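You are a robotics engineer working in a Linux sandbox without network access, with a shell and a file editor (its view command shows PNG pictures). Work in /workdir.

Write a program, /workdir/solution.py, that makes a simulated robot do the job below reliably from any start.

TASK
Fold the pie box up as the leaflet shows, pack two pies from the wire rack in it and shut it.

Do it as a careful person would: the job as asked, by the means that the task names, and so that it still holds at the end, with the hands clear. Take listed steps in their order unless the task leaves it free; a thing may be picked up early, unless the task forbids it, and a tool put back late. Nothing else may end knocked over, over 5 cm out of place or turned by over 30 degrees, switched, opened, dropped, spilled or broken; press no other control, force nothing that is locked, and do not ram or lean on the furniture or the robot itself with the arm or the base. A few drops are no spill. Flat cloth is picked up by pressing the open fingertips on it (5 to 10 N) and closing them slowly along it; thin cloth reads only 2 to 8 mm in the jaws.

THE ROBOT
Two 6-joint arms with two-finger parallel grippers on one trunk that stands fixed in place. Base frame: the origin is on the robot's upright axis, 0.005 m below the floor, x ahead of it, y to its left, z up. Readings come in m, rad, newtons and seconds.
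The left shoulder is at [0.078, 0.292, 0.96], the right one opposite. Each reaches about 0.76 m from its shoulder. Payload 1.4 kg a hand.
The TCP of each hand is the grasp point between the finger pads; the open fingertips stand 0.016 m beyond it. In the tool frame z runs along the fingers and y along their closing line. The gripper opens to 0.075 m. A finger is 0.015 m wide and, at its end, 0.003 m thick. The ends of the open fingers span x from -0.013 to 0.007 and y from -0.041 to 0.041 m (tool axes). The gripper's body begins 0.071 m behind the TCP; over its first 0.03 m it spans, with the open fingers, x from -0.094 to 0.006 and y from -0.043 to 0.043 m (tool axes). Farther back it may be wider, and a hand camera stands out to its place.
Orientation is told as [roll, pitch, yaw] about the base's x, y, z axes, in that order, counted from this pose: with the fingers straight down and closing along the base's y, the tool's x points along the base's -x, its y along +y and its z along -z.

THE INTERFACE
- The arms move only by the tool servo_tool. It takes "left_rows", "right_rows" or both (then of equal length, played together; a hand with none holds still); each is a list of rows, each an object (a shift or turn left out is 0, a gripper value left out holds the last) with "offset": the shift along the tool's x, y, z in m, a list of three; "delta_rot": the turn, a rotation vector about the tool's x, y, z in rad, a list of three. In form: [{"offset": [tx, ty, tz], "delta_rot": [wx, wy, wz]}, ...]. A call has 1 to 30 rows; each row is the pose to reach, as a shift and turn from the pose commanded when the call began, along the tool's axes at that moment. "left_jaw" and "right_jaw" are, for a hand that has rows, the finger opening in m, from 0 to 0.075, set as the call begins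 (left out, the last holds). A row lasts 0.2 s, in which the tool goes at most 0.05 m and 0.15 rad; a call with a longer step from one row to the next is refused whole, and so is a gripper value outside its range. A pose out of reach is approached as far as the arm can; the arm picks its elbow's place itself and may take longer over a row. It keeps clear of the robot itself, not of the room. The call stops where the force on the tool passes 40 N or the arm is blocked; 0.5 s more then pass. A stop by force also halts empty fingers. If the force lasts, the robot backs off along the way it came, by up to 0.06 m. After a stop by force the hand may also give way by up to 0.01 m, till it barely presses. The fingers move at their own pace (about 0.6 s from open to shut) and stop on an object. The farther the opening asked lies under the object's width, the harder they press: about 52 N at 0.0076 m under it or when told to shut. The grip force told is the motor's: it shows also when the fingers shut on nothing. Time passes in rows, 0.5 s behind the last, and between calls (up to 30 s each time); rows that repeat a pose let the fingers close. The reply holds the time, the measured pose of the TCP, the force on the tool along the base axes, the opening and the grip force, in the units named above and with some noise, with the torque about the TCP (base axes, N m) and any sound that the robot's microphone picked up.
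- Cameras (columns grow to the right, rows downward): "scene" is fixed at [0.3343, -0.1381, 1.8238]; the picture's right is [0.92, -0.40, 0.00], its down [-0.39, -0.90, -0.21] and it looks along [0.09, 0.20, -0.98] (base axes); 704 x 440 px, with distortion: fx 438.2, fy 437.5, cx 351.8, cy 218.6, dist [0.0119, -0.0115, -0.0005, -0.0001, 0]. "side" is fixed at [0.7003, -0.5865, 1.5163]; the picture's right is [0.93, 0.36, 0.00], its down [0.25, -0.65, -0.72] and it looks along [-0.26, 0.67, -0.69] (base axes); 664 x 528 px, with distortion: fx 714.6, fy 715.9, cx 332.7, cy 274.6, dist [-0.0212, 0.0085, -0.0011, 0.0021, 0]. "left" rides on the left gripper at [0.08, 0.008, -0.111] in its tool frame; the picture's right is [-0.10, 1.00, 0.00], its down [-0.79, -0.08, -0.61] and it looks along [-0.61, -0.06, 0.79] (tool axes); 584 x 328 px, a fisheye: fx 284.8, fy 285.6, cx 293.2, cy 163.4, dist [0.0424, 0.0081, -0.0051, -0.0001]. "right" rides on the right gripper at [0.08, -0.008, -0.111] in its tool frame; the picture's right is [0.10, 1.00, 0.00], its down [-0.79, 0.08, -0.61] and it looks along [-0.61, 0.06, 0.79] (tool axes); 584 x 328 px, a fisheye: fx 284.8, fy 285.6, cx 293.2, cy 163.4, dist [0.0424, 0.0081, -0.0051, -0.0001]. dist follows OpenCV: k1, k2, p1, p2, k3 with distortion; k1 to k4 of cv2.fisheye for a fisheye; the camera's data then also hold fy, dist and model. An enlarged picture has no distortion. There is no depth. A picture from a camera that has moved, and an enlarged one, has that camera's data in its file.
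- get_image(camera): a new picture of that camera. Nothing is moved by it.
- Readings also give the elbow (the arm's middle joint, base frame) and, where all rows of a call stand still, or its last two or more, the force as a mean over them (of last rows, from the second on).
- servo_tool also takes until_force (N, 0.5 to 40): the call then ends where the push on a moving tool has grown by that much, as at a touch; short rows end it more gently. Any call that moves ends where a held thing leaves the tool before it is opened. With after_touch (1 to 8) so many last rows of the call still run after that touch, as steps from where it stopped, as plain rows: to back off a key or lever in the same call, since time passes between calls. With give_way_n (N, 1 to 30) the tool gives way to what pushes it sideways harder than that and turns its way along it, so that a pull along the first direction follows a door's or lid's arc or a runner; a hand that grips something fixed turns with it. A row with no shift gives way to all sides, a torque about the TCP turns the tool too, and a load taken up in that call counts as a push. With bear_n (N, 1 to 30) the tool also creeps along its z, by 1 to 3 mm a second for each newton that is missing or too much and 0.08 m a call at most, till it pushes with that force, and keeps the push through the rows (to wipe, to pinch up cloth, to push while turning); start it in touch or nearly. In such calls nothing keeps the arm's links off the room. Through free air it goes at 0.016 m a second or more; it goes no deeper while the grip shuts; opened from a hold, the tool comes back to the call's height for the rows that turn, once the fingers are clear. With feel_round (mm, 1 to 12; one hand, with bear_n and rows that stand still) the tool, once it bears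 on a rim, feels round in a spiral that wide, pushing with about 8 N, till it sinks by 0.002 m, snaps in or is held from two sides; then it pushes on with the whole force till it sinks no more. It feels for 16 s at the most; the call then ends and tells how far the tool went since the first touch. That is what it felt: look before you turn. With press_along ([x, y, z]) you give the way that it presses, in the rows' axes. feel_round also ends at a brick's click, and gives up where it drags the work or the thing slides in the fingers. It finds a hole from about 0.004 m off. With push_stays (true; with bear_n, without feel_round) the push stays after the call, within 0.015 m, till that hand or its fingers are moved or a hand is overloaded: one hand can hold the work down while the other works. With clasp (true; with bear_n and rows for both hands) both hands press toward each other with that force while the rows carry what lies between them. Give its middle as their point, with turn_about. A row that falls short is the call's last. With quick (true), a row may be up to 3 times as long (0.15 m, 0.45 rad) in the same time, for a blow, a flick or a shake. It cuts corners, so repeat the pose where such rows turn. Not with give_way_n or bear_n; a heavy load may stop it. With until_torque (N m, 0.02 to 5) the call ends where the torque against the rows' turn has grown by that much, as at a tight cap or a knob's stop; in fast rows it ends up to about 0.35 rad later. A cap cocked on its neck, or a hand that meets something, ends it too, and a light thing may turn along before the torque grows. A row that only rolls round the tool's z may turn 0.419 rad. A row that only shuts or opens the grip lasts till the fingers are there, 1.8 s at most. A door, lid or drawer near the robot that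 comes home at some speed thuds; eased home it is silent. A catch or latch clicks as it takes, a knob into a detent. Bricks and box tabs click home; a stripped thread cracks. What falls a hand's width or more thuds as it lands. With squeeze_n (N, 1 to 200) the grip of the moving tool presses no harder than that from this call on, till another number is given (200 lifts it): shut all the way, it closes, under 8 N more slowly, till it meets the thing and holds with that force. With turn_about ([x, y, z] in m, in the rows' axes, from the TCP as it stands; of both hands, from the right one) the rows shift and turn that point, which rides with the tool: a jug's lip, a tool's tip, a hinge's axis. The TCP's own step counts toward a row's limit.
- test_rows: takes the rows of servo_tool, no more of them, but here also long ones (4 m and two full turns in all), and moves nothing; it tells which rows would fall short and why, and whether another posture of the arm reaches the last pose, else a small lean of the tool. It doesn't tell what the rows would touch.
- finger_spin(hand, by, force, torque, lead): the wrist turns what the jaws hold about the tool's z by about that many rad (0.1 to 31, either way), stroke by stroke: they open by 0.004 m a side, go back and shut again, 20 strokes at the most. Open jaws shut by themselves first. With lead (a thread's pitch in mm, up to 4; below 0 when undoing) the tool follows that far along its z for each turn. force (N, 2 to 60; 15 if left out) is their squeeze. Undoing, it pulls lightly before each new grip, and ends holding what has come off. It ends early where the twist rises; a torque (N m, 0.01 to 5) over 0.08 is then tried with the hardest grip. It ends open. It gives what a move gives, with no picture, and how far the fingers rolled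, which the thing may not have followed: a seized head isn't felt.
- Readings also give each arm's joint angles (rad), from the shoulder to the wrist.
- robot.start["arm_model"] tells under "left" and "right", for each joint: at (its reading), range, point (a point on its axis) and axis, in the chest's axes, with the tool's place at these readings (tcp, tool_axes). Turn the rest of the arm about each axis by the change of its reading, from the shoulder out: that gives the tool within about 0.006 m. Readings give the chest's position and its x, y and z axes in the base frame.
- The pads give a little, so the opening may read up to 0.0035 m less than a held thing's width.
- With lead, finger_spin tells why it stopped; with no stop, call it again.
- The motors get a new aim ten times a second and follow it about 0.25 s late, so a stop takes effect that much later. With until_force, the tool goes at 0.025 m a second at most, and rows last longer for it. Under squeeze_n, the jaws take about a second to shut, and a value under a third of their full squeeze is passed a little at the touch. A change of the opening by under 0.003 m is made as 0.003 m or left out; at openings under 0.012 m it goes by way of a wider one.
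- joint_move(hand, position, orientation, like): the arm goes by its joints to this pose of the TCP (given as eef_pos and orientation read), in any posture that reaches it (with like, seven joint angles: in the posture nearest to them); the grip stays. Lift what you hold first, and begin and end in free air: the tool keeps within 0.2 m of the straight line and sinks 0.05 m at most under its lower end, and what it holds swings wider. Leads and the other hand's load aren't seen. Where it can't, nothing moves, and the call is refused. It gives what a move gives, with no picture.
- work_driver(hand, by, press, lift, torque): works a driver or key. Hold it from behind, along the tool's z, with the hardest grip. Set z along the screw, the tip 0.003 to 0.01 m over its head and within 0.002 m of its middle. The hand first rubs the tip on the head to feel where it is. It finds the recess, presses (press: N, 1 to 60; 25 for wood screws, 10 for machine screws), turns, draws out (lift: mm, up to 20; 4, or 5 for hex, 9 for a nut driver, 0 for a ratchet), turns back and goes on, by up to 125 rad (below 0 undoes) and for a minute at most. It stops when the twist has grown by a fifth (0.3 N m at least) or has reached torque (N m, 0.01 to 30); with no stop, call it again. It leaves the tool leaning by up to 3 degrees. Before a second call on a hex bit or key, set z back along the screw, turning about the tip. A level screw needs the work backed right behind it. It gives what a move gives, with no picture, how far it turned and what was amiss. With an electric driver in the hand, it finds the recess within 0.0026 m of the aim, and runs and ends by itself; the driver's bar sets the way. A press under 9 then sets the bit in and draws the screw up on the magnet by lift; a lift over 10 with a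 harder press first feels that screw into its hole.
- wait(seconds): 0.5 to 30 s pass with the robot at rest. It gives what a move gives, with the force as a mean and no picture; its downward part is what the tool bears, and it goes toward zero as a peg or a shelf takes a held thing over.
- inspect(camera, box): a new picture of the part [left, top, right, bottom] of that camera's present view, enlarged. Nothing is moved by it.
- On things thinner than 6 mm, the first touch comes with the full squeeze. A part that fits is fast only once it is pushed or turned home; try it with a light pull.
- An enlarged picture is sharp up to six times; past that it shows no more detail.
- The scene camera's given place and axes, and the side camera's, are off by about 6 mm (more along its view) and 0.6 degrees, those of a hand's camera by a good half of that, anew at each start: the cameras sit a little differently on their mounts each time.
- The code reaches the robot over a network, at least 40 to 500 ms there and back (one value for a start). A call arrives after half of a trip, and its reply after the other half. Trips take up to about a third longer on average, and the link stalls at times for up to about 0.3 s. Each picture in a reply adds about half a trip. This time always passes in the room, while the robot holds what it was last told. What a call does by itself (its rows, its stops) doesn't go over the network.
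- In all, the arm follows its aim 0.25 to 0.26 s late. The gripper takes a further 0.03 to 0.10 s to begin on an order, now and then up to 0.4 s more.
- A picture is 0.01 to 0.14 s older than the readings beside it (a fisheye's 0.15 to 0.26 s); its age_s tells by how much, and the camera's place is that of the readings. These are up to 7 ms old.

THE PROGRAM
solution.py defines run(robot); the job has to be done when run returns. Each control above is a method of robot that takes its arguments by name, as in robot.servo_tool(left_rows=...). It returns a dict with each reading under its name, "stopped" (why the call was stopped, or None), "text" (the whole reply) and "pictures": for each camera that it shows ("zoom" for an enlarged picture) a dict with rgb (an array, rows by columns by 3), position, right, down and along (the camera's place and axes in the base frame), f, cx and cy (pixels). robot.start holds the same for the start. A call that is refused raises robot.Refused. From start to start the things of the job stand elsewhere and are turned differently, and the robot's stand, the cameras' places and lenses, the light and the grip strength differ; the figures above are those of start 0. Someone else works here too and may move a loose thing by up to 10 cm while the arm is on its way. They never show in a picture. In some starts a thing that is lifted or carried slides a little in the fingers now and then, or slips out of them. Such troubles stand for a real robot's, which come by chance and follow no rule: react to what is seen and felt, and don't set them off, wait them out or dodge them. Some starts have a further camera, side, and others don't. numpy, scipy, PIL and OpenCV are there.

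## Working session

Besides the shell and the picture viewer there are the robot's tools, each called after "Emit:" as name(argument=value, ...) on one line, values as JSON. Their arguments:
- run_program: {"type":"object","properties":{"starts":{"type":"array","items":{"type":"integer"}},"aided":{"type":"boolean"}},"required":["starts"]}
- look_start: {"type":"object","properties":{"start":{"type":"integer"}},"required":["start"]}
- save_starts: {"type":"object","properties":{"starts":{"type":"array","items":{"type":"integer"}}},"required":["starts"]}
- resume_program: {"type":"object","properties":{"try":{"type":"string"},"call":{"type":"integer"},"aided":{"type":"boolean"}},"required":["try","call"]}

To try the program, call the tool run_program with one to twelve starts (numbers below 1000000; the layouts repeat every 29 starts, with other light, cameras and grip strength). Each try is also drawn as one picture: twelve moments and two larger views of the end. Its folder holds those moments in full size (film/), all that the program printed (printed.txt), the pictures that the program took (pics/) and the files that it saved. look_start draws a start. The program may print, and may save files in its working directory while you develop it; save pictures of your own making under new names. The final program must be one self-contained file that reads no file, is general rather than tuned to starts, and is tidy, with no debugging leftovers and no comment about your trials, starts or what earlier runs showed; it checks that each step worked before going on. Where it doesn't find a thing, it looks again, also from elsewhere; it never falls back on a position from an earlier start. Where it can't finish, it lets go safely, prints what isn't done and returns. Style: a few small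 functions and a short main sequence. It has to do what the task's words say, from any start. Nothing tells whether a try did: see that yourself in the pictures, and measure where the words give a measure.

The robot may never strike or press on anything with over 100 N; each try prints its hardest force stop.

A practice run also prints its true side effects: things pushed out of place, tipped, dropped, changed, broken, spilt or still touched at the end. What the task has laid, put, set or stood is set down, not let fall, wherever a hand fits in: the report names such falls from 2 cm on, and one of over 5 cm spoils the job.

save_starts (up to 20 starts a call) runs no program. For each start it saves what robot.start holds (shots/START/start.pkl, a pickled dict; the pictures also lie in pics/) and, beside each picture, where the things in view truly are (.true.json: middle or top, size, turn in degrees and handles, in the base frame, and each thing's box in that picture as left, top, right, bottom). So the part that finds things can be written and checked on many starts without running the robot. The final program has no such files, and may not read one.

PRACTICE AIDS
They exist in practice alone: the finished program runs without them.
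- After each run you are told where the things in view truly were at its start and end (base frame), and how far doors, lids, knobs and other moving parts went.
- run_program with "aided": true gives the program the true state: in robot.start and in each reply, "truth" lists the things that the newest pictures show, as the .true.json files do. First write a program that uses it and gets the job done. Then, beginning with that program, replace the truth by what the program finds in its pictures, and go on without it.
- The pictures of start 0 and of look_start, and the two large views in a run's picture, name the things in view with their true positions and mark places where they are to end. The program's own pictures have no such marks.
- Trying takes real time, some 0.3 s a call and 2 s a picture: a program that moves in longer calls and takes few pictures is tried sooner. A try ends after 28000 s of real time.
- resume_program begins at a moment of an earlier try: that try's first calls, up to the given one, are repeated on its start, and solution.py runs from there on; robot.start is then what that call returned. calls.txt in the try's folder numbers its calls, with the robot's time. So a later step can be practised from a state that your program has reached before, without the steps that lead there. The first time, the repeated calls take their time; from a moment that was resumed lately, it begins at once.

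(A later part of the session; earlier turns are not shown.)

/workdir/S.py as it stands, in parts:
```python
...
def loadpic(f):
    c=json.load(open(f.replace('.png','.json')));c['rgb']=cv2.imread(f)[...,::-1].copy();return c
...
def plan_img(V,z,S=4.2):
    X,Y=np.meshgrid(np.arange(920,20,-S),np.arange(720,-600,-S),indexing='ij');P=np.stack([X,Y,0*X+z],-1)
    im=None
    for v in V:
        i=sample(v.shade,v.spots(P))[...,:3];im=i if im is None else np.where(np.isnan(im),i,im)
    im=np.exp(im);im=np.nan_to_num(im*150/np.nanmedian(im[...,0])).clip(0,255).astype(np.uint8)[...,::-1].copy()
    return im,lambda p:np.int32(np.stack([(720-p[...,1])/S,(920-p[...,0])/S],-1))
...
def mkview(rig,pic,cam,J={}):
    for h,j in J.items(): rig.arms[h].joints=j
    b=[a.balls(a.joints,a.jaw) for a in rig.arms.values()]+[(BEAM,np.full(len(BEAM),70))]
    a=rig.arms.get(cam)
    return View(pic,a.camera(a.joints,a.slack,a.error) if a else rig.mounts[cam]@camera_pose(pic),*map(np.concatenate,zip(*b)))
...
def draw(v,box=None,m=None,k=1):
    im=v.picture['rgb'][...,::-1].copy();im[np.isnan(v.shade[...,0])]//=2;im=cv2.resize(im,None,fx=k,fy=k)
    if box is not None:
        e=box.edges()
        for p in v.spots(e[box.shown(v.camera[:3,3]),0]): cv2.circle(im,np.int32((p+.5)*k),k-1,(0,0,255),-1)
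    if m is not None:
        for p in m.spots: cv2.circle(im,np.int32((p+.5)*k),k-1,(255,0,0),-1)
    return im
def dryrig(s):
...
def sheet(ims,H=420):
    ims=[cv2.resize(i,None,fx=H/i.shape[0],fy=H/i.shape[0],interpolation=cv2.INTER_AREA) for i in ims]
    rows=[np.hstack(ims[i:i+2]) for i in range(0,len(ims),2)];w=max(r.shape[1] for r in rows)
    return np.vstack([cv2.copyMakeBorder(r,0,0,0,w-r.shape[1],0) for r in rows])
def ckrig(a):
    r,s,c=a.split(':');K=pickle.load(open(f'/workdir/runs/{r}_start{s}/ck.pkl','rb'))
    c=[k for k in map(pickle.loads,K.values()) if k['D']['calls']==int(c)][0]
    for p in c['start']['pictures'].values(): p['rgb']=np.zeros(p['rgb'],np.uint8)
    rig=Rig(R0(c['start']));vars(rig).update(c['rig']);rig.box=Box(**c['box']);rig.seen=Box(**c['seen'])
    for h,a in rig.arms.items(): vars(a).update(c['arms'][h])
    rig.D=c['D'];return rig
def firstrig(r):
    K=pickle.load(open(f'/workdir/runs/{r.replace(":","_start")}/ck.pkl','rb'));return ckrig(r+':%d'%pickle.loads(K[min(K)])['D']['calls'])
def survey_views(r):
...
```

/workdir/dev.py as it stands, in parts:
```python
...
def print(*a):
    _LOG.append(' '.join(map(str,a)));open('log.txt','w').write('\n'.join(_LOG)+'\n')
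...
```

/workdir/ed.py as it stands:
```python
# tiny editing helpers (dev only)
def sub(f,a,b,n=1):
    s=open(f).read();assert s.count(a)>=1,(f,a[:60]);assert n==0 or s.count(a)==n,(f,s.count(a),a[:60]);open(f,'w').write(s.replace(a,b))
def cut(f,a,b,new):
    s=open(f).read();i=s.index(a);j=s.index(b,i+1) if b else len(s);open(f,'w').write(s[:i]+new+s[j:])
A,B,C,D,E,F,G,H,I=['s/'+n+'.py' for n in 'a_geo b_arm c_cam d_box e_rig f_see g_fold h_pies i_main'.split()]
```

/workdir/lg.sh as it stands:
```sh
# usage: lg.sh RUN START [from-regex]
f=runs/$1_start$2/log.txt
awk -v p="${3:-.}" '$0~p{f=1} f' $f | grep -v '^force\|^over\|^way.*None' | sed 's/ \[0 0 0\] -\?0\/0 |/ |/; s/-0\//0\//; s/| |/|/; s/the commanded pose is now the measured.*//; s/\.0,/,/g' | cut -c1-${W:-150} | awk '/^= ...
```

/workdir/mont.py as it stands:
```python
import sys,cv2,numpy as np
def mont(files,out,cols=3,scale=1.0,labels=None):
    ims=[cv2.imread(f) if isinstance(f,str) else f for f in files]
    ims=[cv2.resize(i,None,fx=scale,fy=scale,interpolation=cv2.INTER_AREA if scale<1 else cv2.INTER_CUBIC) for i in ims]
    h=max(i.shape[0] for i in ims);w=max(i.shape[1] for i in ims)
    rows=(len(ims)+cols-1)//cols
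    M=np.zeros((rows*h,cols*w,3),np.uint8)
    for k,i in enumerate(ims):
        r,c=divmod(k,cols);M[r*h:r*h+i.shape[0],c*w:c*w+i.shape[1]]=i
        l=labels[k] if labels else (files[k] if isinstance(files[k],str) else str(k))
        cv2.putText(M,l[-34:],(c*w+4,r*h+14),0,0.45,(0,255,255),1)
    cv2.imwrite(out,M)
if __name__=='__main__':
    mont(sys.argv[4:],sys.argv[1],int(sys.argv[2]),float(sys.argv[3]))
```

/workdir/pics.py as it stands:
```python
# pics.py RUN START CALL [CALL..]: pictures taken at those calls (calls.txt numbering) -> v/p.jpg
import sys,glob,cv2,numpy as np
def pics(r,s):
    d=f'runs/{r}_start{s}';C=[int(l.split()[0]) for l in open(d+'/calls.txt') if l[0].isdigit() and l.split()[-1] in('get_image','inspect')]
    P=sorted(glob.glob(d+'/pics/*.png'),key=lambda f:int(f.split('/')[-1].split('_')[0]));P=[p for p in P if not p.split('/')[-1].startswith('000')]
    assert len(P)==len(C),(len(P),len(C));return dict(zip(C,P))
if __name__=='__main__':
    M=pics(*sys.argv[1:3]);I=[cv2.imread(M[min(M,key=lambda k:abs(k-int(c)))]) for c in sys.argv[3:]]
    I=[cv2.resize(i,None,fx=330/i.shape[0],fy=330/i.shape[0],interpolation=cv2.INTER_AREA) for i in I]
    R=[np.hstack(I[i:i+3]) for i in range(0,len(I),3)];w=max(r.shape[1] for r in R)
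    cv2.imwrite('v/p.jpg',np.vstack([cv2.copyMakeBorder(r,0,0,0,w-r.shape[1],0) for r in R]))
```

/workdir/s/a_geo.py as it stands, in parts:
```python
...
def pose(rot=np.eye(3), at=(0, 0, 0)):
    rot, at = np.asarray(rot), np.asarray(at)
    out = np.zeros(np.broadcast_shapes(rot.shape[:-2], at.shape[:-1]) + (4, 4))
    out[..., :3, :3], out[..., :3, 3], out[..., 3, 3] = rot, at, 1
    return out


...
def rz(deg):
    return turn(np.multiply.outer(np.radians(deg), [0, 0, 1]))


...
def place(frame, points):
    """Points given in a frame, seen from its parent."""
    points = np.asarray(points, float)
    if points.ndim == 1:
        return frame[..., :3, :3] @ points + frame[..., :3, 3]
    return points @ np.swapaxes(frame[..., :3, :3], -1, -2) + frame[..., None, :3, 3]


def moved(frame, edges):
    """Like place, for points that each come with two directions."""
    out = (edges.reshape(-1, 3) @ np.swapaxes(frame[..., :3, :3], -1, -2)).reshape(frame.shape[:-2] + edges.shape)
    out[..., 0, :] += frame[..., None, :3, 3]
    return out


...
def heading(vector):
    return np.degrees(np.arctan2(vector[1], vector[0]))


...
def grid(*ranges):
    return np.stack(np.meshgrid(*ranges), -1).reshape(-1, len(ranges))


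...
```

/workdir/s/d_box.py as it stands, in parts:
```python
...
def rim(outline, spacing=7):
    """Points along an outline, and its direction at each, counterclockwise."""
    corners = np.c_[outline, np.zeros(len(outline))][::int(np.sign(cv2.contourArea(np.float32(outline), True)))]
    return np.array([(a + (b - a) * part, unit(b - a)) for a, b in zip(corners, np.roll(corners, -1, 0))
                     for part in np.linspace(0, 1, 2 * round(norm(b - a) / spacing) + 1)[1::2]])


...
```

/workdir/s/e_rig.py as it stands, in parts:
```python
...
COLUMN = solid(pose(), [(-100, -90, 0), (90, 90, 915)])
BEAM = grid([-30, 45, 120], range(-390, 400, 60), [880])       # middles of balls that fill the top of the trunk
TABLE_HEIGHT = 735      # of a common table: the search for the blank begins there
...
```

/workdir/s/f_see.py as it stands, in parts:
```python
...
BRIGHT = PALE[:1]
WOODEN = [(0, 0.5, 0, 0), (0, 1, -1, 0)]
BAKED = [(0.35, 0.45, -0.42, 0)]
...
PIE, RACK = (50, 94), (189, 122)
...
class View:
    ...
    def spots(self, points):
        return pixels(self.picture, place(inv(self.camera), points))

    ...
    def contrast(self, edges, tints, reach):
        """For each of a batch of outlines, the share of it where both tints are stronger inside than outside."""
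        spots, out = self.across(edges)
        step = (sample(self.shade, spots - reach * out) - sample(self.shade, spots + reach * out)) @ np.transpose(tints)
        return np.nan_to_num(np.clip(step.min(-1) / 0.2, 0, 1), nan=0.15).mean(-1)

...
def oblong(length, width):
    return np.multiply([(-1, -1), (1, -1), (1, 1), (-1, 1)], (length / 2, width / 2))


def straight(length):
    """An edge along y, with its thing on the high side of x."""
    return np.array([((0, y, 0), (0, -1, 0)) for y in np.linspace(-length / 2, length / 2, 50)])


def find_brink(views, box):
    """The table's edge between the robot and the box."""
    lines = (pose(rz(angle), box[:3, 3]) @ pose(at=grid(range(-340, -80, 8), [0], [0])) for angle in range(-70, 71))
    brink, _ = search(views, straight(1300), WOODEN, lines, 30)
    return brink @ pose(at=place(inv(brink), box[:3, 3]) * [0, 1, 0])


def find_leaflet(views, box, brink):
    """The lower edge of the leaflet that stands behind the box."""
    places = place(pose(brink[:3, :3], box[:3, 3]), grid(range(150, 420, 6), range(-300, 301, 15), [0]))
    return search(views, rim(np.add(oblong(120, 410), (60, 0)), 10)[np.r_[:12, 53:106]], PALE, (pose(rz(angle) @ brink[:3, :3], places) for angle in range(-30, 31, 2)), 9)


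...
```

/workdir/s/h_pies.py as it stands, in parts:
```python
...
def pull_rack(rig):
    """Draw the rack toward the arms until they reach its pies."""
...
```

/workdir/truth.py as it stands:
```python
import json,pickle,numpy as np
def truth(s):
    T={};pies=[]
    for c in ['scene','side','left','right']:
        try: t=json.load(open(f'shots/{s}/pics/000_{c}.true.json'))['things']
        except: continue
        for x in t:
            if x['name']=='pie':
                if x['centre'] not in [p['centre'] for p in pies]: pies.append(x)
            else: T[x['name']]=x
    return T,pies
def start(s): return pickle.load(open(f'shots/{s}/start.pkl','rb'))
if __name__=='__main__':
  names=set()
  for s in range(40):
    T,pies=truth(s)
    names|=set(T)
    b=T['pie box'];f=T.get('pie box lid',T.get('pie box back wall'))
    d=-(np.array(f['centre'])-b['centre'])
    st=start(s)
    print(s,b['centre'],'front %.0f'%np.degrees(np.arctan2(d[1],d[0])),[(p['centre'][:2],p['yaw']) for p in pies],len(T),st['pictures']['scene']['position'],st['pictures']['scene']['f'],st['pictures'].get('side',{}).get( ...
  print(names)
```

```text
truly, at the end (base frame, m): pie box middle [0.389, 0.076, 0.723], turned 16.0 degrees; pie middle [0.123, -1.057, 0.005], turned -91.0 degrees; pie box inside top [0.388, 0.078, 0.724], turned 16.0 degrees; pie middle [0.368, -0.843, 0.004], turned -117.0 degrees; pie box lid flap middle [0.322, 0.306, 0.808], turned to 57.9 degrees (shut 90.0, open 0.0); pie box left lid wing middle [0.267, 0.22, 0.784], turned to 90.3 degrees (shut 90.0, open 0.0); pie box lid middle [0.339, 0.245, 0.765], turned to -0.6 degrees (shut 90.0, open 0.0); teal t-shirt middle [-0.038, 0.643, 0.745], its own corners (two of the hem, then the upper outer ends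) [[-0.088, 0.567, 0.723], [0.003, 0.574, 0.736], [0.063, 0.618, 0.732], [-0.134, 0.692, 0.722]], the middle of its top edge [0.062, 0.694, 0.735], 24% lying open; pie box right lid wing middle [0.418, 0.264, 0.783], turned to 80.1 degrees (shut 90.0, open 0.0); box leaflet middle [0.542, 0.431, 0.854], turned -43.0 degrees; pie box back wall middle [0.363, 0.165, 0.732], turned to 21.7 degrees (shut 90.0, open 0.0)
truly, parts that move: pie box back wall turns from 90 (shut) to 0 (open) degrees: -0 at the start, -3.4 to 76.1 on the way, 21.7 at the end; pie box right side turns from 90 (shut) to 0 (open) degrees: -0 at the start, -0 to 145.3 on the way, 89.3 at the end; pie box right back ear turns from 90 (shut) to 0 (open) degrees: 0 at the start, -25.2 to 159.3 on the way, 90.2 at the end; pie box front wall turns from 90 (shut) to 0 (open) degrees: -0 at the start, -2.9 to 90.6 on the way, 89.4 at the end; pie box right front ear turns from 90 (shut) to 0 (open) degrees: -0 at the start, -25.2 to 160.2 on the way, 89.6 at the end; pie box left side turns from 90 (shut) to 0 (open) degrees: 0 at the start, 0 to 147.5 on the way, 89.2 at the end; pie box lid turns from 90 (shut) to 0 (open) degrees: 0 at the start, -3.9 to 4.7 on the way, -0.6 at the end; pie box left back ear turns from 90 (shut) to 0 (open) degrees: 0 at the start, -31.2 to 160 on the way, 90.7 at the end

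start 120: the program ran to its end; ended at 2874 s after 1255 calls; force stops 0; side effects: none; picture: runs/082_start120/film.png
truly, at the start (base frame, m): pie box middle [0.486, 0.115, 0.722], turned -17.0 degrees; pie middle [0.455, -0.137, 0.748], turned -20.0 degrees; pie box inside top [0.486, 0.117, 0.723], turned -17.0 degrees; pie middle [0.374, -0.101, 0.748], turned -27.0 degrees; wire rack middle [0.414, -0.119, 0.727], turned -114.0 degrees; pie box left side middle [0.384, 0.148, 0.722], turned to 0.0 degrees (shut 90.0, open 0.0); pie box left front ear middle [0.355, 0.057, 0.722], turned to -0.0 degrees (shut 90.0, open 0.0); pie box left back ear middle [0.412, 0.237, 0.722], turned to 0.0 degrees (shut 90.0, open 0.0); pie box inner wall middle [0.44, -0.03, 0.722], turned to -0.0 degrees (shut 90.0, open 0.0); pie box front wall middle [0.457, 0.025, 0.722], turned to -0.0 degrees (shut 90.0, open 0.0); pie box wall top middle [0.449, -0.003, 0.722], turned to -0.0 degrees (shut 90.0, open 0.0); pie box back wall middle [0.514, 0.206, 0.722], turned to -0.0 degrees (shut 90.0, open 0.0); pie box left lid wing middle [0.45, 0.323, 0.722], turned to 0.0 degrees (shut 90.0, open 0.0); pie box right side middle [0.588, 0.083, 0.722], turned to -0.0 degrees (shut 90.0, open 0.0); pie box right front ear middle [0.559, -0.007, 0.722], turned to -0.0 degrees (shut 90.0, open 0.0); pie box lid middle [0.541, 0.291, 0.722], turned to -0.0 degrees (shut 90.0, open 0.0)
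truly, at the end (base frame, m): pie box middle [0.44, 0.069, 0.722], turned 27.0 degrees; pie middle [0.468, 0.087, 0.737], turned -153.0 degrees; pie box inside top [0.439, 0.071, 0.723], turned 27.0 degrees; pie middle [0.408, 0.056, 0.737], turned -152.0 degrees; napkin middle [0.461, -0.434, 0.742], its own corners [[0.409, -0.457, 0.723], [0.475, -0.524, 0.726], [0.521, -0.487, 0.724], [0.459, -0.306, 0.723]], 28% lying open; pie box lid middle [0.402, 0.143, 0.823], turned to 54.7 degrees (shut 90.0, open 0.0); wire rack middle [0.415, -0.119, 0.727], turned -114.0 degrees
truly, parts that move: pie box left side turns from 90 (shut) to 0 (open) degrees: 0 at the start, 0 to 147.7 on the way, 89.3 at the end; pie box left front ear turns from 90 (shut) to 0 (open) degrees: -0 at the start, -32 to 159.4 on the way, 89.6 at the end; pie box left back ear turns from 90 (shut) to 0 (open) degrees: 0 at the start, -31.9 to 160.4 on the way, 88.3 at the end; pie box inner wall turns from 90 (shut) to 0 (open) degrees: -0 at the start, -0 to 103.7 on the way, 89.2 at the end; pie box front wall turns from 90 (shut) to 0 (open) degrees: -0 at the start, -0.3 to 90.8 on the way, 89.4 at the end; pie box wall top turns from 90 (shut) to 0 (open) degrees: -0 at the start, -0.2 to 98.4 on the way, 90 at the end; pie box back wall turns from 90 (shut) to 0 (open) degrees: -0 at the start, -0.9 to 90.5 on the way, 51.3 at the end; pie box left lid wing turns from 90 (shut) to 0 (open) degrees: 0 at the start, 0 to 152.4 on the way, 90.3 at the end

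start 122: the program ran to its end; ended at 2331 s after 1078 calls; force stops 0; side effects: none; picture: runs/082_start122/film.png
truly, at the start (base frame, m): pie box middle [0.514, 0.036, 0.736], turned 20.0 degrees; pie middle [0.589, -0.25, 0.762], turned 16.0 degrees; pie box inside top [0.513, 0.038, 0.737], turned 20.0 degrees; pie middle [0.673, -0.221, 0.762], turned 23.0 degrees; teal t-shirt middle [0.145, 0.568, 0.758], its own corners (two of the hem, then the upper outer ends) [[0.081, 0.504, 0.736], [0.172, 0.492, 0.749], [0.239, 0.524, 0.745], [0.061, 0.634, 0.735]], the middle of its top edge [0.253, 0.599, 0.748], 24% lying open; pie box left front ear middle [0.445, -0.089, 0.736], turned to -0.0 degrees (shut 90.0, open 0.0); pie box lid flap middle [0.423, 0.29, 0.736], turned to 0.0 degrees (shut 90.0, open 0.0); pie box inner wall middle [0.565, -0.107, 0.736], turned to -0.0 degrees (shut 90.0, open 0.0); wire rack middle [0.631, -0.236, 0.741], turned -71.0 degrees; pie box left side middle [0.413, 0.0, 0.736], turned to 0.0 degrees (shut 90.0, open 0.0); pie box wall top middle [0.555, -0.08, 0.736], turned to -0.0 degrees (shut 90.0, open 0.0); pie box front wall middle [0.545, -0.053, 0.736], turned to -0.0 degrees (shut 90.0, open 0.0); pie box left lid wing middle [0.36, 0.181, 0.736], turned to 0.0 degrees (shut 90.0, open 0.0); pie box lid middle [0.452, 0.21, 0.736], turned to 0.0 degrees (shut 90.0, open 0.0); pie box right lid wing middle [0.541, 0.245, 0.736], turned to 0.0 degrees (shut 90.0, open 0.0); pie box left back ear middle [0.381, 0.089, 0.736], turned to 0.0 degrees (shut 90.0, open 0.0)
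truly, at the end (base frame, m): pie box middle [0.382, 0.028, 0.736], turned 15.0 degrees; pie middle [0.414, 0.042, 0.751], turned 15.0 degrees; pie box inside top [0.382, 0.03, 0.737], turned 15.0 degrees; pie middle [0.351, 0.024, 0.751], turned 16.0 degrees; teal t-shirt middle [0.145, 0.568, 0.758], its own corners (two of the hem, then the upper outer ends) [[0.081, 0.504, 0.736], [0.172, 0.492, 0.749], [0.239, 0.524, 0.745], [0.061, 0.634, 0.735]], the middle of its top edge [0.253, 0.599, 0.748], 24% lying open
truly, parts that move: pie box left front ear turns from 90 (shut) to 0 (open) degrees: -0 at the start, -42.7 to 159.6 on the way, 89.6 at the end; pie box lid flap turns from 90 (shut) to 0 (open) degrees: 0 at the start, -13.2 to 108.4 on the way, 84.5 at the end; pie box inner wall turns from 90 (shut) to 0 (open) degrees: -0 at the start, -0.1 to 105.8 on the way, 88.3 at the end; pie box left side turns from 90 (shut) to 0 (open) degrees: 0 at the start, 0 to 150.2 on the way, 89.8 at the end; pie box wall top turns from 90 (shut) to 0 (open) degrees: -0 at the start, -0.2 to 98.3 on the way, 90.9 at the end; pie box front wall turns from 90 (shut) to 0 (open) degrees: -0 at the start, -1.4 to 90.6 on the way, 89.4 at the end; pie box left lid wing turns from 90 (shut) to 0 (open) degrees: 0 at the start, 0 to 152.5 on the way, 90.2 at the end; pie box lid turns from 90 (shut) to 0 (open) degrees: 0 at the start, -2.5 to 95.2 on the way, 95.2 at the end

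start 125: the program ran to its end; ended at 2862 s after 1182 calls; force stops 1, the hardest at 40 N; side effects: none; picture: runs/082_start125/film.png
truly, at the start (base frame, m): pie box middle [0.359, 0.168, 0.731], turned -9.0 degrees; pie middle [0.426, -0.134, 0.757], turned 151.0 degrees; pie box inside top [0.359, 0.17, 0.732], turned -9.0 degrees; pie middle [0.5, -0.182, 0.757], turned 144.0 degrees; napkin middle [0.305, -0.401, 0.75], its own corners [[0.251, -0.421, 0.732], [0.313, -0.492, 0.735], [0.362, -0.458, 0.733], [0.311, -0.274, 0.732]], 28% lying open; pie box left front ear middle [0.238, 0.092, 0.731], turned to -0.0 degrees (shut 90.0, open 0.0); wooden saucer middle [0.396, -0.723, 0.739], turned -95.0 degrees; pie box front wall middle [0.344, 0.075, 0.731], turned to -0.0 degrees (shut 90.0, open 0.0); pie box left side middle [0.253, 0.185, 0.731], turned to 0.0 degrees (shut 90.0, open 0.0); pie box wall top middle [0.339, 0.046, 0.731], turned to -0.0 degrees (shut 90.0, open 0.0); pie box inner wall middle [0.335, 0.018, 0.731], turned to -0.0 degrees (shut 90.0, open 0.0); pie box left back ear middle [0.269, 0.278, 0.731], turned to 0.0 degrees (shut 90.0, open 0.0); pie box right front ear middle [0.45, 0.057, 0.731], turned to -0.0 degrees (shut 90.0, open 0.0); pie box back wall middle [0.374, 0.262, 0.731], turned to -0.0 degrees (shut 90.0, open 0.0); pie box right side middle [0.465, 0.151, 0.731], turned to -0.0 degrees (shut 90.0, open 0.0); green teacup middle [0.386, -0.827, 0.76], turned -95.0 degrees
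truly, at the end (base frame, m): pie box middle [0.398, 0.137, 0.731], turned 6.0 degrees; pie middle [0.431, 0.144, 0.746], turned -174.0 degrees; pie box inside top [0.398, 0.139, 0.732], turned 6.0 degrees; pie middle [0.365, 0.138, 0.746], turned -174.0 degrees; napkin middle [0.305, -0.401, 0.75], its own corners [[0.251, -0.421, 0.732], [0.313, -0.492, 0.735], [0.362, -0.458, 0.733], [0.311, -0.274, 0.732]], 28% lying open; wooden saucer middle [0.396, -0.723, 0.739], turned -95.0 degrees; pie box left back ear middle [0.339, 0.197, 0.756], turned to 89.5 degrees (shut 90.0, open 0.0); pie box back wall middle [0.392, 0.207, 0.756], turned to 87.6 degrees (shut 90.0, open 0.0); pie box right back ear middle [0.445, 0.208, 0.756], turned to 89.5 degrees (shut 90.0, open 0.0); pie box left lid wing middle [0.321, 0.134, 0.76], turned to 90.5 degrees (shut 90.0, open 0.0); green teacup middle [0.386, -0.827, 0.76], turned -95.0 degrees; wire rack middle [0.463, -0.158, 0.736], turned 57.0 degrees; pie box left side middle [0.317, 0.129, 0.756], turned to 89.7 degrees (shut 90.0, open 0.0); teal t-shirt middle [0.439, 0.808, 0.752], its own corners (two of the hem, then the upper outer ends) [[0.348, 0.796, 0.731], [0.413, 0.731, 0.744], [0.486, 0.715, 0.74], [0.413, 0.912, 0.73]], the middle of its top edge [0.542, 0.765, 0.743], 24% lying open; pie box lid middle [0.398, 0.144, 0.779], turned to 94.4 degrees (shut 90.0, open 0.0)
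truly, parts that move: pie box left front ear turns from 90 (shut) to 0 (open) degrees: -0 at the start, -24.3 to 159.6 on the way, 89.6 at the end; pie box front wall turns from 90 (shut) to 0 (open) degrees: -0 at the start, -0.4 to 90.6 on the way, 89.4 at the end; pie box left side turns from 90 (shut) to 0 (open) degrees: 0 at the start, 0 to 144.9 on the way, 89.7 at the end; pie box wall top turns from 90 (shut) to 0 (open) degrees: -0 at the start, -0.2 to 98.5 on the way, 88.9 at the end; pie box inner wall turns from 90 (shut) to 0 (open) degrees: -0 at the start, -0.1 to 109.3 on the way, 90.3 at the end; pie box left back ear turns from 90 (shut) to 0 (open) degrees: 0 at the start, -24.3 to 159.1 on the way, 89.5 at the end; pie box right front ear turns from 90 (shut) to 0 (open) degrees: -0 at the start, -50.5 to 159.3 on the way, 89.6 at the end; pie box back wall turns from 90 (shut) to 0 (open) degrees: -0 at the start, -1 to 90.5 on the way, 87.6 at the end

start 119: the program ran to its end; ended at 2516 s after 1133 calls; force stops 1, the hardest at 40 N; side effects: none; picture: runs/082_start119/film.png
truly, at the start (base frame, m): pie box middle [0.512, 0.124, 0.724], turned 9.0 degrees; pie middle [0.514, -0.124, 0.75], turned -16.0 degrees; pie box inside top [0.511, 0.126, 0.725], turned 9.0 degrees; pie middle [0.431, -0.094, 0.75], turned -23.0 degrees; wire rack middle [0.473, -0.109, 0.729], turned -110.0 degrees; pie box left front ear middle [0.421, 0.014, 0.724], turned to -0.0 degrees (shut 90.0, open 0.0); pie box inner wall middle [0.535, -0.026, 0.724], turned to -0.0 degrees (shut 90.0, open 0.0); pie box wall top middle [0.531, 0.002, 0.724], turned to -0.0 degrees (shut 90.0, open 0.0); pie box front wall middle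 [0.526, 0.031, 0.724], turned to -0.0 degrees (shut 90.0, open 0.0); pie box left lid wing middle [0.388, 0.294, 0.724], turned to 0.0 degrees (shut 90.0, open 0.0); pie box left side middle [0.406, 0.108, 0.724], turned to 0.0 degrees (shut 90.0, open 0.0); napkin middle [0.565, -0.378, 0.744], its own corners [[0.513, -0.403, 0.725], [0.582, -0.467, 0.728], [0.627, -0.429, 0.726], [0.557, -0.25, 0.725]], 28% lying open; pie box lid flap middle [0.47, 0.39, 0.724], turned to 0.0 degrees (shut 90.0, open 0.0); pie box lid middle [0.483, 0.306, 0.724], turned to -0.0 degrees (shut 90.0, open 0.0); pie box left back ear middle [0.391, 0.201, 0.724], turned to 0.0 degrees (shut 90.0, open 0.0); pie box right front ear middle [0.632, 0.047, 0.724], turned to -0.0 degrees (shut 90.0, open 0.0)
truly, at the end (base frame, m): pie box middle [0.459, 0.1, 0.724], turned 26.0 degrees; pie middle [0.484, 0.122, 0.739], turned 26.0 degrees; pie box inside top [0.458, 0.101, 0.725], turned 26.0 degrees; pie middle [0.427, 0.088, 0.739], turned 26.0 degrees; napkin middle [0.565, -0.378, 0.744], its own corners [[0.513, -0.403, 0.725], [0.582, -0.467, 0.728], [0.627, -0.429, 0.726], [0.557, -0.25, 0.725]], 28% lying open
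truly, parts that move: pie box left front ear turns from 90 (shut) to 0 (open) degrees: -0 at the start, -27.9 to 159.8 on the way, 89.6 at the end; pie box inner wall turns from 90 (shut) to 0 (open) degrees: -0 at the start, -0 to 107.4 on the way, 89.1 at the end; pie box wall top turns from 90 (shut) to 0 (open) degrees: -0 at the start, -0.2 to 98.5 on the way, 90.1 at the end; pie box front wall turns from 90 (shut) to 0 (open) degrees: -0 at the start, -1.9 to 90.6 on the way, 89.4 at the end; pie box left lid wing turns from 90 (shut) to 0 (open) degrees: 0 at the start, 0 to 152.1 on the way, 90 at the end; pie box left side turns from 90 (shut) to 0 (open) degrees: 0 at the start, 0 to 146.7 on the way, 89.8 at the end; pie box lid flap turns from 90 (shut) to 0 (open) degrees: 0 at the start, -11.2 to 104.9 on the way, 84.4 at the end; pie box lid turns from 90 (shut) to 0 (open) degrees: -0 at the start, -3.3 to 95.3 on the way, 95.2 at the end

start 136: the program ran to its end; ended at 2342 s after 1144 calls; force stops 1, the hardest at 40 N; side effects: none; picture: runs/082_start136/film.png
truly, at the start (base frame, m): pie box middle [0.444, 0.188, 0.735], turned -23.0 degrees; pie middle [0.373, -0.067, 0.761], turned 104.0 degrees; pie box inside top [0.445, 0.19, 0.737], turned -23.0 degrees; pie middle [0.387, -0.153, 0.761], turned 97.0 degrees; pie box left side middle [0.345, 0.23, 0.735], turned to 0.0 degrees (shut 90.0, open 0.0); pie box left front ear middle [0.309, 0.142, 0.735], turned to -0.0 degrees (shut 90.0, open 0.0); pie box front wall middle [0.407, 0.101, 0.735], turned to -0.0 degrees (shut 90.0, open 0.0); pie box wall top middle [0.396, 0.074, 0.735], turned to -0.0 degrees (shut 90.0, open 0.0); pie box left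 back ear middle [0.382, 0.317, 0.735], turned to 0.0 degrees (shut 90.0, open 0.0); pie box inner wall middle [0.385, 0.048, 0.735], turned to -0.0 degrees (shut 90.0, open 0.0); pie box back wall middle [0.481, 0.276, 0.735], turned to -0.0 degrees (shut 90.0, open 0.0); pie box right side middle [0.543, 0.147, 0.735], turned to -0.0 degrees (shut 90.0, open 0.0); pie box right front ear middle [0.506, 0.059, 0.735], turned to -0.0 degrees (shut 90.0, open 0.0); pie box left lid wing middle [0.428, 0.398, 0.735], turned to 0.0 degrees (shut 90.0, open 0.0); pie box right back ear middle [0.579, 0.234, 0.735], turned to 0.0 degrees (shut 90.0, open 0.0); pie box lid middle [0.516, 0.358, 0.735], turned to -0.0 degrees (shut 90.0, open 0.0)
truly, at the end (base frame, m): pie box middle [0.475, 0.107, 0.735], turned 30.0 degrees; pie middle [0.501, 0.126, 0.75], turned 30.0 degrees; pie box inside top [0.474, 0.108, 0.737], turned 30.0 degrees; pie middle [0.443, 0.094, 0.75], turned -150.0 degrees; napkin middle [0.524, -0.368, 0.755], its own corners [[0.476, -0.399, 0.736], [0.552, -0.455, 0.74], [0.592, -0.411, 0.738], [0.502, -0.242, 0.736]], 28% lying open; wire rack middle [0.38, -0.11, 0.741], turned 10.0 degrees; teal t-shirt middle [0.388, 0.841, 0.757], its own corners (two of the hem, then the upper outer ends) [[0.303, 0.81, 0.735], [0.38, 0.761, 0.749], [0.455, 0.761, 0.745], [0.341, 0.937, 0.735]], the middle of its top edge [0.499, 0.822, 0.748], 24% lying open
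truly, parts that move: pie box left side turns from 90 (shut) to 0 (open) degrees: 0 at the start, 0 to 144.1 on the way, 89.8 at the end; pie box left front ear turns from 90 (shut) to 0 (open) degrees: -0 at the start, -22.1 to 159.8 on the way, 89.6 at the end; pie box front wall turns from 90 (shut) to 0 (open) degrees: -0 at the start, -0.4 to 90.6 on the way, 89.5 at the end; pie box wall top turns from 90 (shut) to 0 (open) degrees: -0 at the start, -0.1 to 97.1 on the way, 92.8 at the end; pie box left back ear turns from 90 (shut) to 0 (open) degrees: 0 at the start, -22.1 to 159 on the way, 89.5 at the end; pie box inner wall turns from 90 (shut) to 0 (open) degrees: -0 at the start, -0.1 to 107.6 on the way, 86.4 at the end; pie box back wall turns from 90 (shut) to 0 (open) degrees: -0 at the start, -1.1 to 90.5 on the way, 87.7 at the end; pie box right side turns from 90 (shut) to 0 (open) degrees: -0 at the start, -0 to 148.9 on the way, 91 at the end
```

```bash
cd /workdir
for n in 118 121 132 139 140 141 142 120 122 125 119 136; do echo "== $n $(grep -E "TROUBLE|EXC" runs/082_start$n/log.txt | sed -E 's/ \(the readings.* c([0-9]+) / c\1 /; s/ \[[-0-9 ]*\] .*//' | cut -c1-110 | tr '\n' ';') $(grep END runs/082_start$n/log.txt | grep -oE '(BW|LID|FL|LW|RW|WT)-?[0-9]+' | tr '\n' ' ')"; done; W=100 bash lg.sh 082 142 "tip_box ..back" | cut -c1-700 | head -9
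```

```text
== 118 TROUBLE stopped in row 5 (left hand): the held thing left the tool; the commanded pose is now the measured one; WT89 BW88 LID95 FL85 LW90 RW90 
== 121 TROUBLE a move fell short c909; WT90 BW88 LID95 FL84 LW90 RW89 
== 132  WT92 BW88 LID95 FL84 LW90 RW89 
== 139 TROUBLE stopped in row 5 (right hand): the held thing left the tool; the commanded pose is now the measured on; WT90 BW88 LID95 FL84 LW90 RW89 
== 140  WT91 BW88 LID95 FL84 LW90 RW89 
== 141  BW88 LID95 FL84 LW91 RW90 WT92 
== 142 TROUBLE in look the rack is not in sight c981;EXC Trouble('the rack is not in sight') [('run', 1833), ('main', 1839), ('pack_pies', 1704), ('attempt', 1658); WT91 BW22 LID-1 RW80 FL58 LW90 
== 120 TROUBLE in look the box can't be made out c1209;EXC Trouble("the box can't be made out") [('run', 1833), ('main', 1839), ('close_lid', 1718), ('attempt', 1658; WT90 BW51 LID55 LW90 FL27 RW90 
== 122  WT91 LID95 FL84 LW90 RW90 BW88 
== 125 TROUBLE stopped in row 3 (left hand): the force on the tool passed its limit at 40 N c336; WT89 BW88 LID94 FL85 LW90 RW89 
== 119 TROUBLE stopped in row 9 (left hand): the force on the tool passed its limit at 40 N c410; WT90 LID95 FL84 LW90 BW88 RW89 
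== 136 TROUBLE stopped in row 1 (left hand): the force on the tool passed its limit at 40 N c291; WT93 BW88 LID95 LW90 FL84 RW89 

== tip_box ('back wall', 84) ck804 plan 2.12 [l, 2.12, left side, 20, 15, -1]; led c813 [3 1 4] 0/3 |BW30 |e[0 1 7] w2 P[-1 0 -3]; look 0.54 err(-1 0 0) c821 [3 1 0] 0/0 |; 
== fold_in ('left wing',) ck822 plan 2.92 [l, 2.82, 156, 34, -8, -60, -1, 45, r, 0.06, 30, 0, 45, 0, 15]; ready c831 [1 0 0] 0/0 |e[-2 0 0] w70 P[0 0 -1]; turned c835 [0 -1 0] 2/0 |LW153 |e[0 -1 -2] w2 P[0 1 1]; look 0.51 err(-1 0 0) c845 [0 -1 0] 1/0 |LID-2 LW90; 
== fold_in ('right wing',) ck846 way 1.5 [385  70 -73]; plan 0.00 [r, 0, left side, 0, 15, 1]; led c853 [3 -2 4] 10/3 |BW28 |e[-4 -2 -1] w2 P[0 0 0]; look 0.51 err(-1 0 0) c861 [-4 -2 0] 0/0 |; plan 1.54 [l, 1.45, 135, 34, 8, 60, 1, 45, r, 0.06, 30, 0, 45, 0, 15]; ready c870 [1 0 0] 0/0 |e[-3 1 0] w70 P[0 0 0]; turned c874 [1 1 0] 0/0 |LID2 RW135 |e[-3 -2 -1] w2 P[3 4 -4]; look 0.48 err(-1 0 0 BW23>28 LID0>-6 RW80>104) c884 [1 1 0] 0/0 |BW23 RW80; 
== fold_flap () ck885 plan 1.25 [l, 0.8, 104, 20, 0, 0, 1, 45, r, 0.37, 30, -35, 45, -18, 30]; ready c893 [1 0 0] 0/0 |LID-0 |e[-3 1 1] w70 P[1 0 -2]; turned c897 [-1 0 0] 0/0 |FL103 |e[0 0 -1] w2 P[0 0 0]; look 0.48 err(-1 0 0) c907 |FL58; rack 0.72; pie 0.99; pie 1.00; 
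== pull_rack () ck916 plan 0.45 [r, 0.45, right, array[-84. ,   0. ,   2.5], 0, 90, -18, 0]; dragged c925 [1 0 0] 0/0 |e[17 -67 -23] w0 P[1 0 -8]; NOTE c926 ['heard: thud, thud, thud, thud']; look 0.49 err(-1 0 0 RW80>104) c933 [1 0 0] 0/0 |; rack 0.27; rack 0.22; rack 0.15; rack 0.16; rack 0.28; rack 0.21; rack 0.18; rack 0.20; rack 0.34; rack 0.18; rack 0.24; rack 0.15; TROUBLE in look the rack is not in sight c981 [1 0 0] 0/0 |e[-1 -1 0] w0 P[0 0 0] |e[0 -1 0] w0 P[0 ; rack 0.24; rack 0.22; rack 0.24; rack 0.15; rack 0.30; rack 0.21; rack 0.23; rack 0.15; rack 0.25; rack 0.17; rack 0.25; rack 0.15; EXC Trouble('the rack is not in sight') [('run', 1833), ('main', 1839), ('pack_pies', 1704)
```

View /workdir/runs/082_start142/film.png

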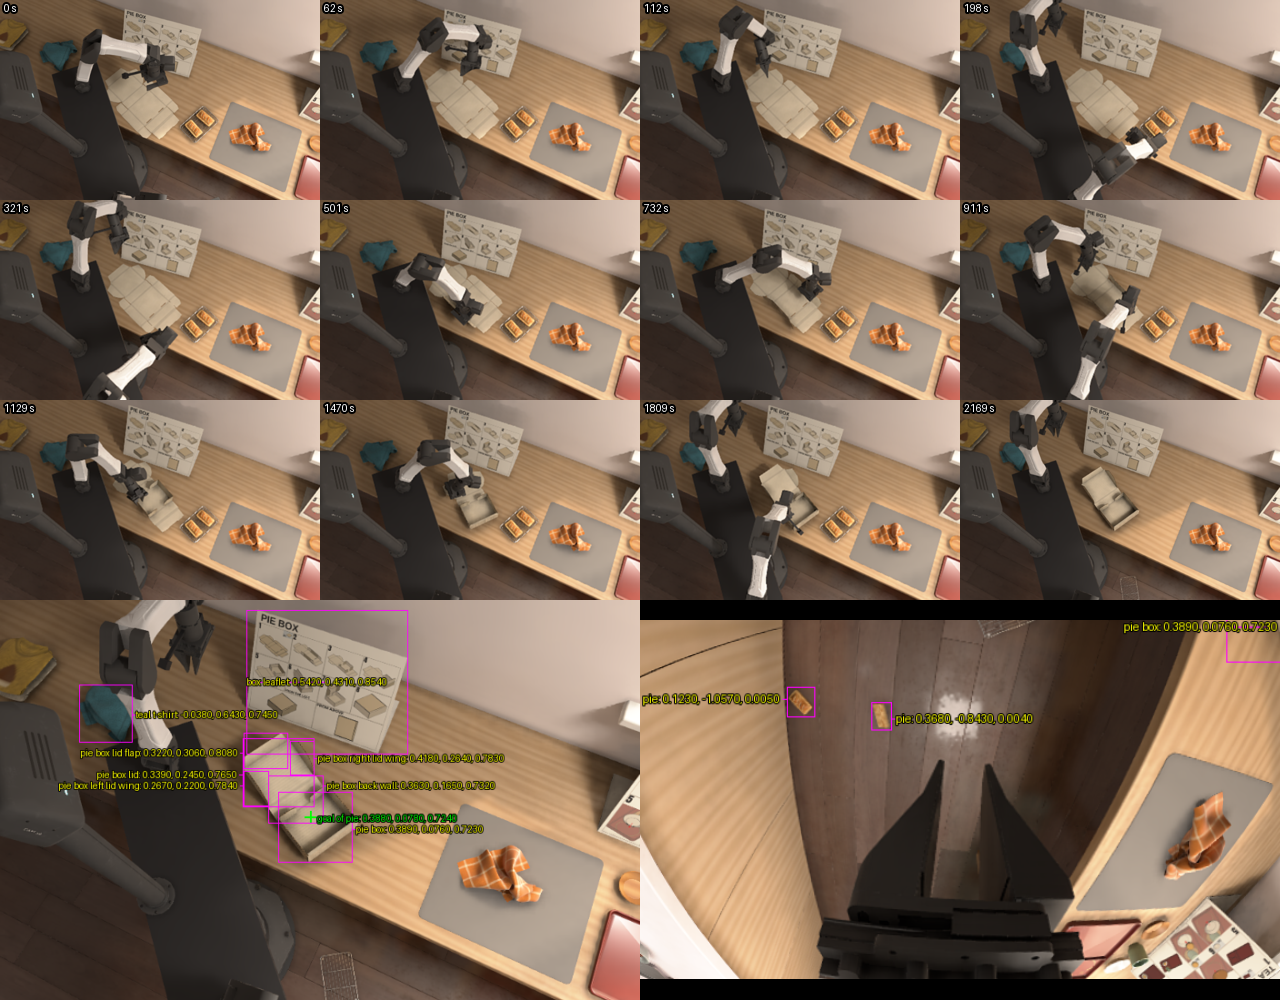

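```bash
cd /workdir && cat > x.py <<'E'
import S
from S import *
import pics
rig=ckrig('082:142:916');G=[]
S.slide_rack=lambda r,g:G.append(g)
list(pull_rack(rig));g=G[0];o=rim(oblong(*RACK),15)[:,0]
print(rig.rack[:3,3],g[:3,3],heading(rig.brink[:,0]),'gap before/after',[place(inv(rig.brink)@f,o)[:,0].min() for f in(rig.rack,g)],'finger',place(inv(rig.brink)@g,[-84,0,0]))
M=pics.pics('082','142');ims=[]
for c in (911,):
    f=M[min((k for k in M if 'zoom' in M[k]),key=lambda k:abs(k-c))];v=mkview(rig,loadpic(f),'scene');im=v.picture['rgb'][...,::-1].copy()
    for P,col in((place(rig.brink,grid([0],range(-500,500,8),[0])),(0,0,255)),(place(g,o),(0,255,0))):
        for p in v.spots(P): cv2.circle(im,np.int32(p),1,col,-1)
    ims.append(im)
cv2.imwrite('v/p.jpg',ims[0])
E
python3 x.py
```

```text
[561.72 -66.37 737.11] [ 461.72 -106.37  737.11] 2.0166845553163064 gap before/after [np.float64(345.10208162966836), np.float64(243.75639870980098)] finger [ 271.22 -235.75   11.86]
```

View /workdir/v/p.jpg

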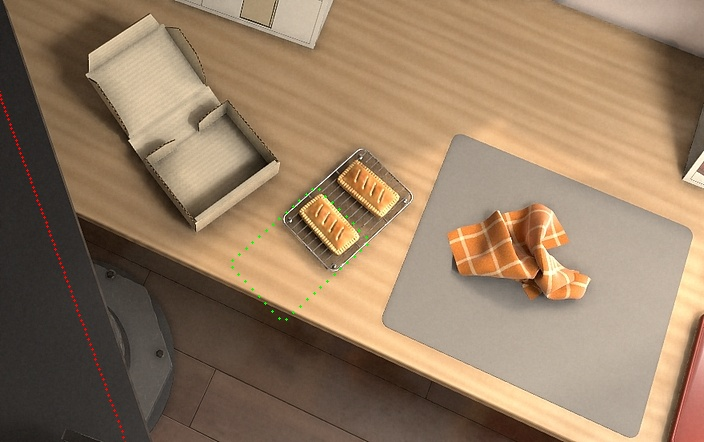

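```bash
cd /workdir && cat > x.py <<'E'
import S
from S import *
o=[]
for f in sorted(glob.glob('runs/07[89]_start*/ck.pkl')+glob.glob('runs/082_start*/ck.pkl')):
    r=f[5:-7].replace('_start',':')
    try: rig=firstrig(r)
    except Exception: continue
    d=dryrig(int(r[4:])%29);e=inv(d.brink)@rig.brink;l=inv(d.leaflet)@rig.leaflet
    o.append('%s%s b(%.0f %.0f) l(%.0f %.0f %.0f)'%(r,'s'*('side' in rig.mounts),e[0,3],heading(e[:,0]),*l[:2,3],heading(l[:,0])))
print('; '.join(o))
rig,V,T=survey_views('082:142');ims=[]
for v in V:
    im=draw(v)
    for p in v.spots(place(rig.brink,grid([0],range(-650,650,15),[0]))): cv2.circle(im,np.int32(p),1,(0,0,255),-1)
    for p in v.spots(place(dryrig(26).brink,grid([0],range(-650,650,15),[0]))): cv2.circle(im,np.int32(p),1,(0,255,0),-1)
    im[np.isnan(v.shade[...,0]),0]+=60
    ims.append(im)
cv2.imwrite('v/p.jpg',sheet(ims))
E
python3 x.py
```

```text
078:16s b(0 -0) l(-5 -5 -0); 078:17 b(-6 0) l(-10 -0 0); 078:19s b(13 -1) l(9 -1 -0); 078:2 b(-3 0) l(3 -2 -1); 078:20s b(-3 -0) l(1 -2 0); 078:22 b(-4 0) l(-21 -16 0); 078:23 b(7 -0) l(-26 -16 -1); 078:25 b(-1 1) l(-9 -9 1); 078:27 b(5 -0) l(7 -14 1); 078:4 b(8 0) l(-1 2 -1); 078:9s b(-0 0) l(15 2 0); 079:13s b(6 -1) l(-2 -4 -0); 079:16s b(-1 0) l(-5 -6 -0); 079:17 b(-4 0) l(-10 -0 0); 079:2 b(-4 0) l(3 -2 -1); 079:21s b(188 -7) l(-45 12 -0); 079:23 b(11 0) l(-26 -17 -1); 079:24s b(1 -0) l(-3 -2 -0); 079:25 b(-2 0) l(-9 -7 1); 079:26 b(1 -0) l(6 -9 -1); 079:27 b(6 -0) l(7 -14 1); 079:28s b(-30 -5) l(-8 26 -0); 079:5 b(-1 -0) l(-9 0 -1); 082:118 b(6 0) l(-3 12 -0); 082:119 b(-14 1) l(-13 3 0); 082:120s b(4 -0) l(1 8 -0); 082:121s b(12 0) l(2 -1 0); 082:122s b(-8 -1) l(-17 11 0); 082:125 b(-3 3) l(2 -7 1); 082:132s b(-5 -1) l(-9 3 -0); 082:136s b(-22 0) l(-20 -3 -0); 082:139s b(15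 2) l(-7 -16 0); 082:140s b(-2 0) l(-11 -12 0); 082:141 b(-29 -0) l(-19 3 0); 082:142s b(-41 -42) l(40 -26 -17)
```

View /workdir/v/p.jpg

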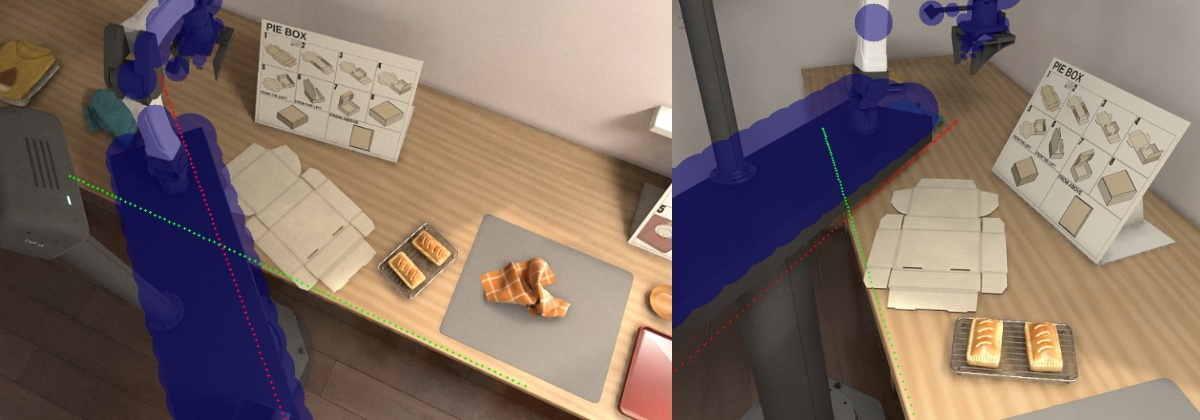

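```bash
cd /workdir && cat > e1.py <<'E'
from ed import *
sub(E,"range(-390, 400, 60), [880])","range(-390, 400, 60), [825, 880])")
sub(F,"WOODEN = [(0, 0.5, 0, 0), (0, 1, -1, 0)]","WOODEN = [(0.22, 0, 0, 0)]")
E
python3 e1.py; cat > x.py <<'E'
import S
from S import *
from multiprocessing import Pool
def one(r):
    t=time.time();rig,V,T=survey_views(r);F=rig.box.frame
    A=np.arange(-70,71,2);D=np.arange(-340,-80,8)
    sc=np.array([np.mean([v.contrast(moved(pose(rz(a),F[:3,3])@pose(at=grid(D,[0],[0])),straight(1300)),WOODEN,30) for v in V],0) for a in A])
    b=find_brink(V,F);b2=find_brink(V+T[::2],F);e=inv(b2)@b;o=inv(b2)@rig.brink
    far=(abs(A-heading(b2[:,0]))>14)[:,None]|(abs(D+place(inv(b2),F[:3,3])[0])>100)
    l=find_leaflet(V,F,b2);l2=find_leaflet(V+T[::4],F,b2) if 0 else l;d=inv(l[0])@rig.leaflet;k=inv(b2)@l[0]
    im,px=plan_img(V[:1],F[2,3],5)
    for p in px(place(b2,grid([0],range(-650,650,40),[0]))): cv2.circle(im,p,1,(0,0,255),-1)
    for p in px(place(l[0],grid([0],range(-210,211,30),[0]))): cv2.circle(im,p,1,(255,0,0),-1)
    return '%s %.2f/%.2f new(%.0f %.0f) old(%.0f %.0f) lf(%.0f %.0f %.0f)'%(r[2:],sc.max(),sc[far].max(),e[0,3],heading(e[:,0]),o[0,3],heading(o[:,0]),*d[:2,3],heading(d[:,0])),im
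R=[f[5:-7].replace('_start',':') for f in sorted(glob.glob('runs/079_start*/ck.pkl')+glob.glob('runs/082_start*/ck.pkl'))]
o=Pool(2).map(one,R);print('; '.join(a for a,_ in o));I=[i for _,i in o]
cv2.imwrite('v/p.jpg',np.vstack([np.hstack(I[i:i+6]) for i in range(0,24,6)]))
E
time python3 x.py
```

```text
numpy/_core/fromnumeric.py:3860: RuntimeWarning: Mean of empty slice.
  return _methods._mean(a, axis=axis, dtype=dtype,
numpy/_core/_methods.py:144: RuntimeWarning: invalid value encountered in scalar divide
  ret = ret.dtype.type(ret / rcount)
multiprocessing.pool.RemoteTraceback: 
"""
AttributeError: 'NoneType' object has no attribute 'exp'

The above exception was the direct cause of the following exception:

Traceback (most recent call last):
  File "/workdir/x.py", line 11, in one
    im,px=plan_img(V[:1],F[2,3],5)
          ~~~~~~~~^^^^^^^^^^^^^^^^
  File "/workdir/S.py", line 32, in plan_img
    im=np.exp(im);im=np.nan_to_num(im*150/np.nanmedian(im[...,0])).clip(0,255).astype(np.uint8)[...,::-1].copy()
TypeError: loop of ufunc does not support argument 0 of type NoneType which has no callable exp method
"""

The above exception was the direct cause of the following exception:

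Traceback (most recent call last):
  File "/workdir/x.py", line 16, in <module>
    o=Pool(2).map(one,R);print('; '.join(a for a,_ in o));I=[i for _,i in o]
TypeError: loop of ufunc does not support argument 0 of type NoneType which has no callable exp method

real	0m39.049s
user	1m4.340s
sys	0m4.631s
```

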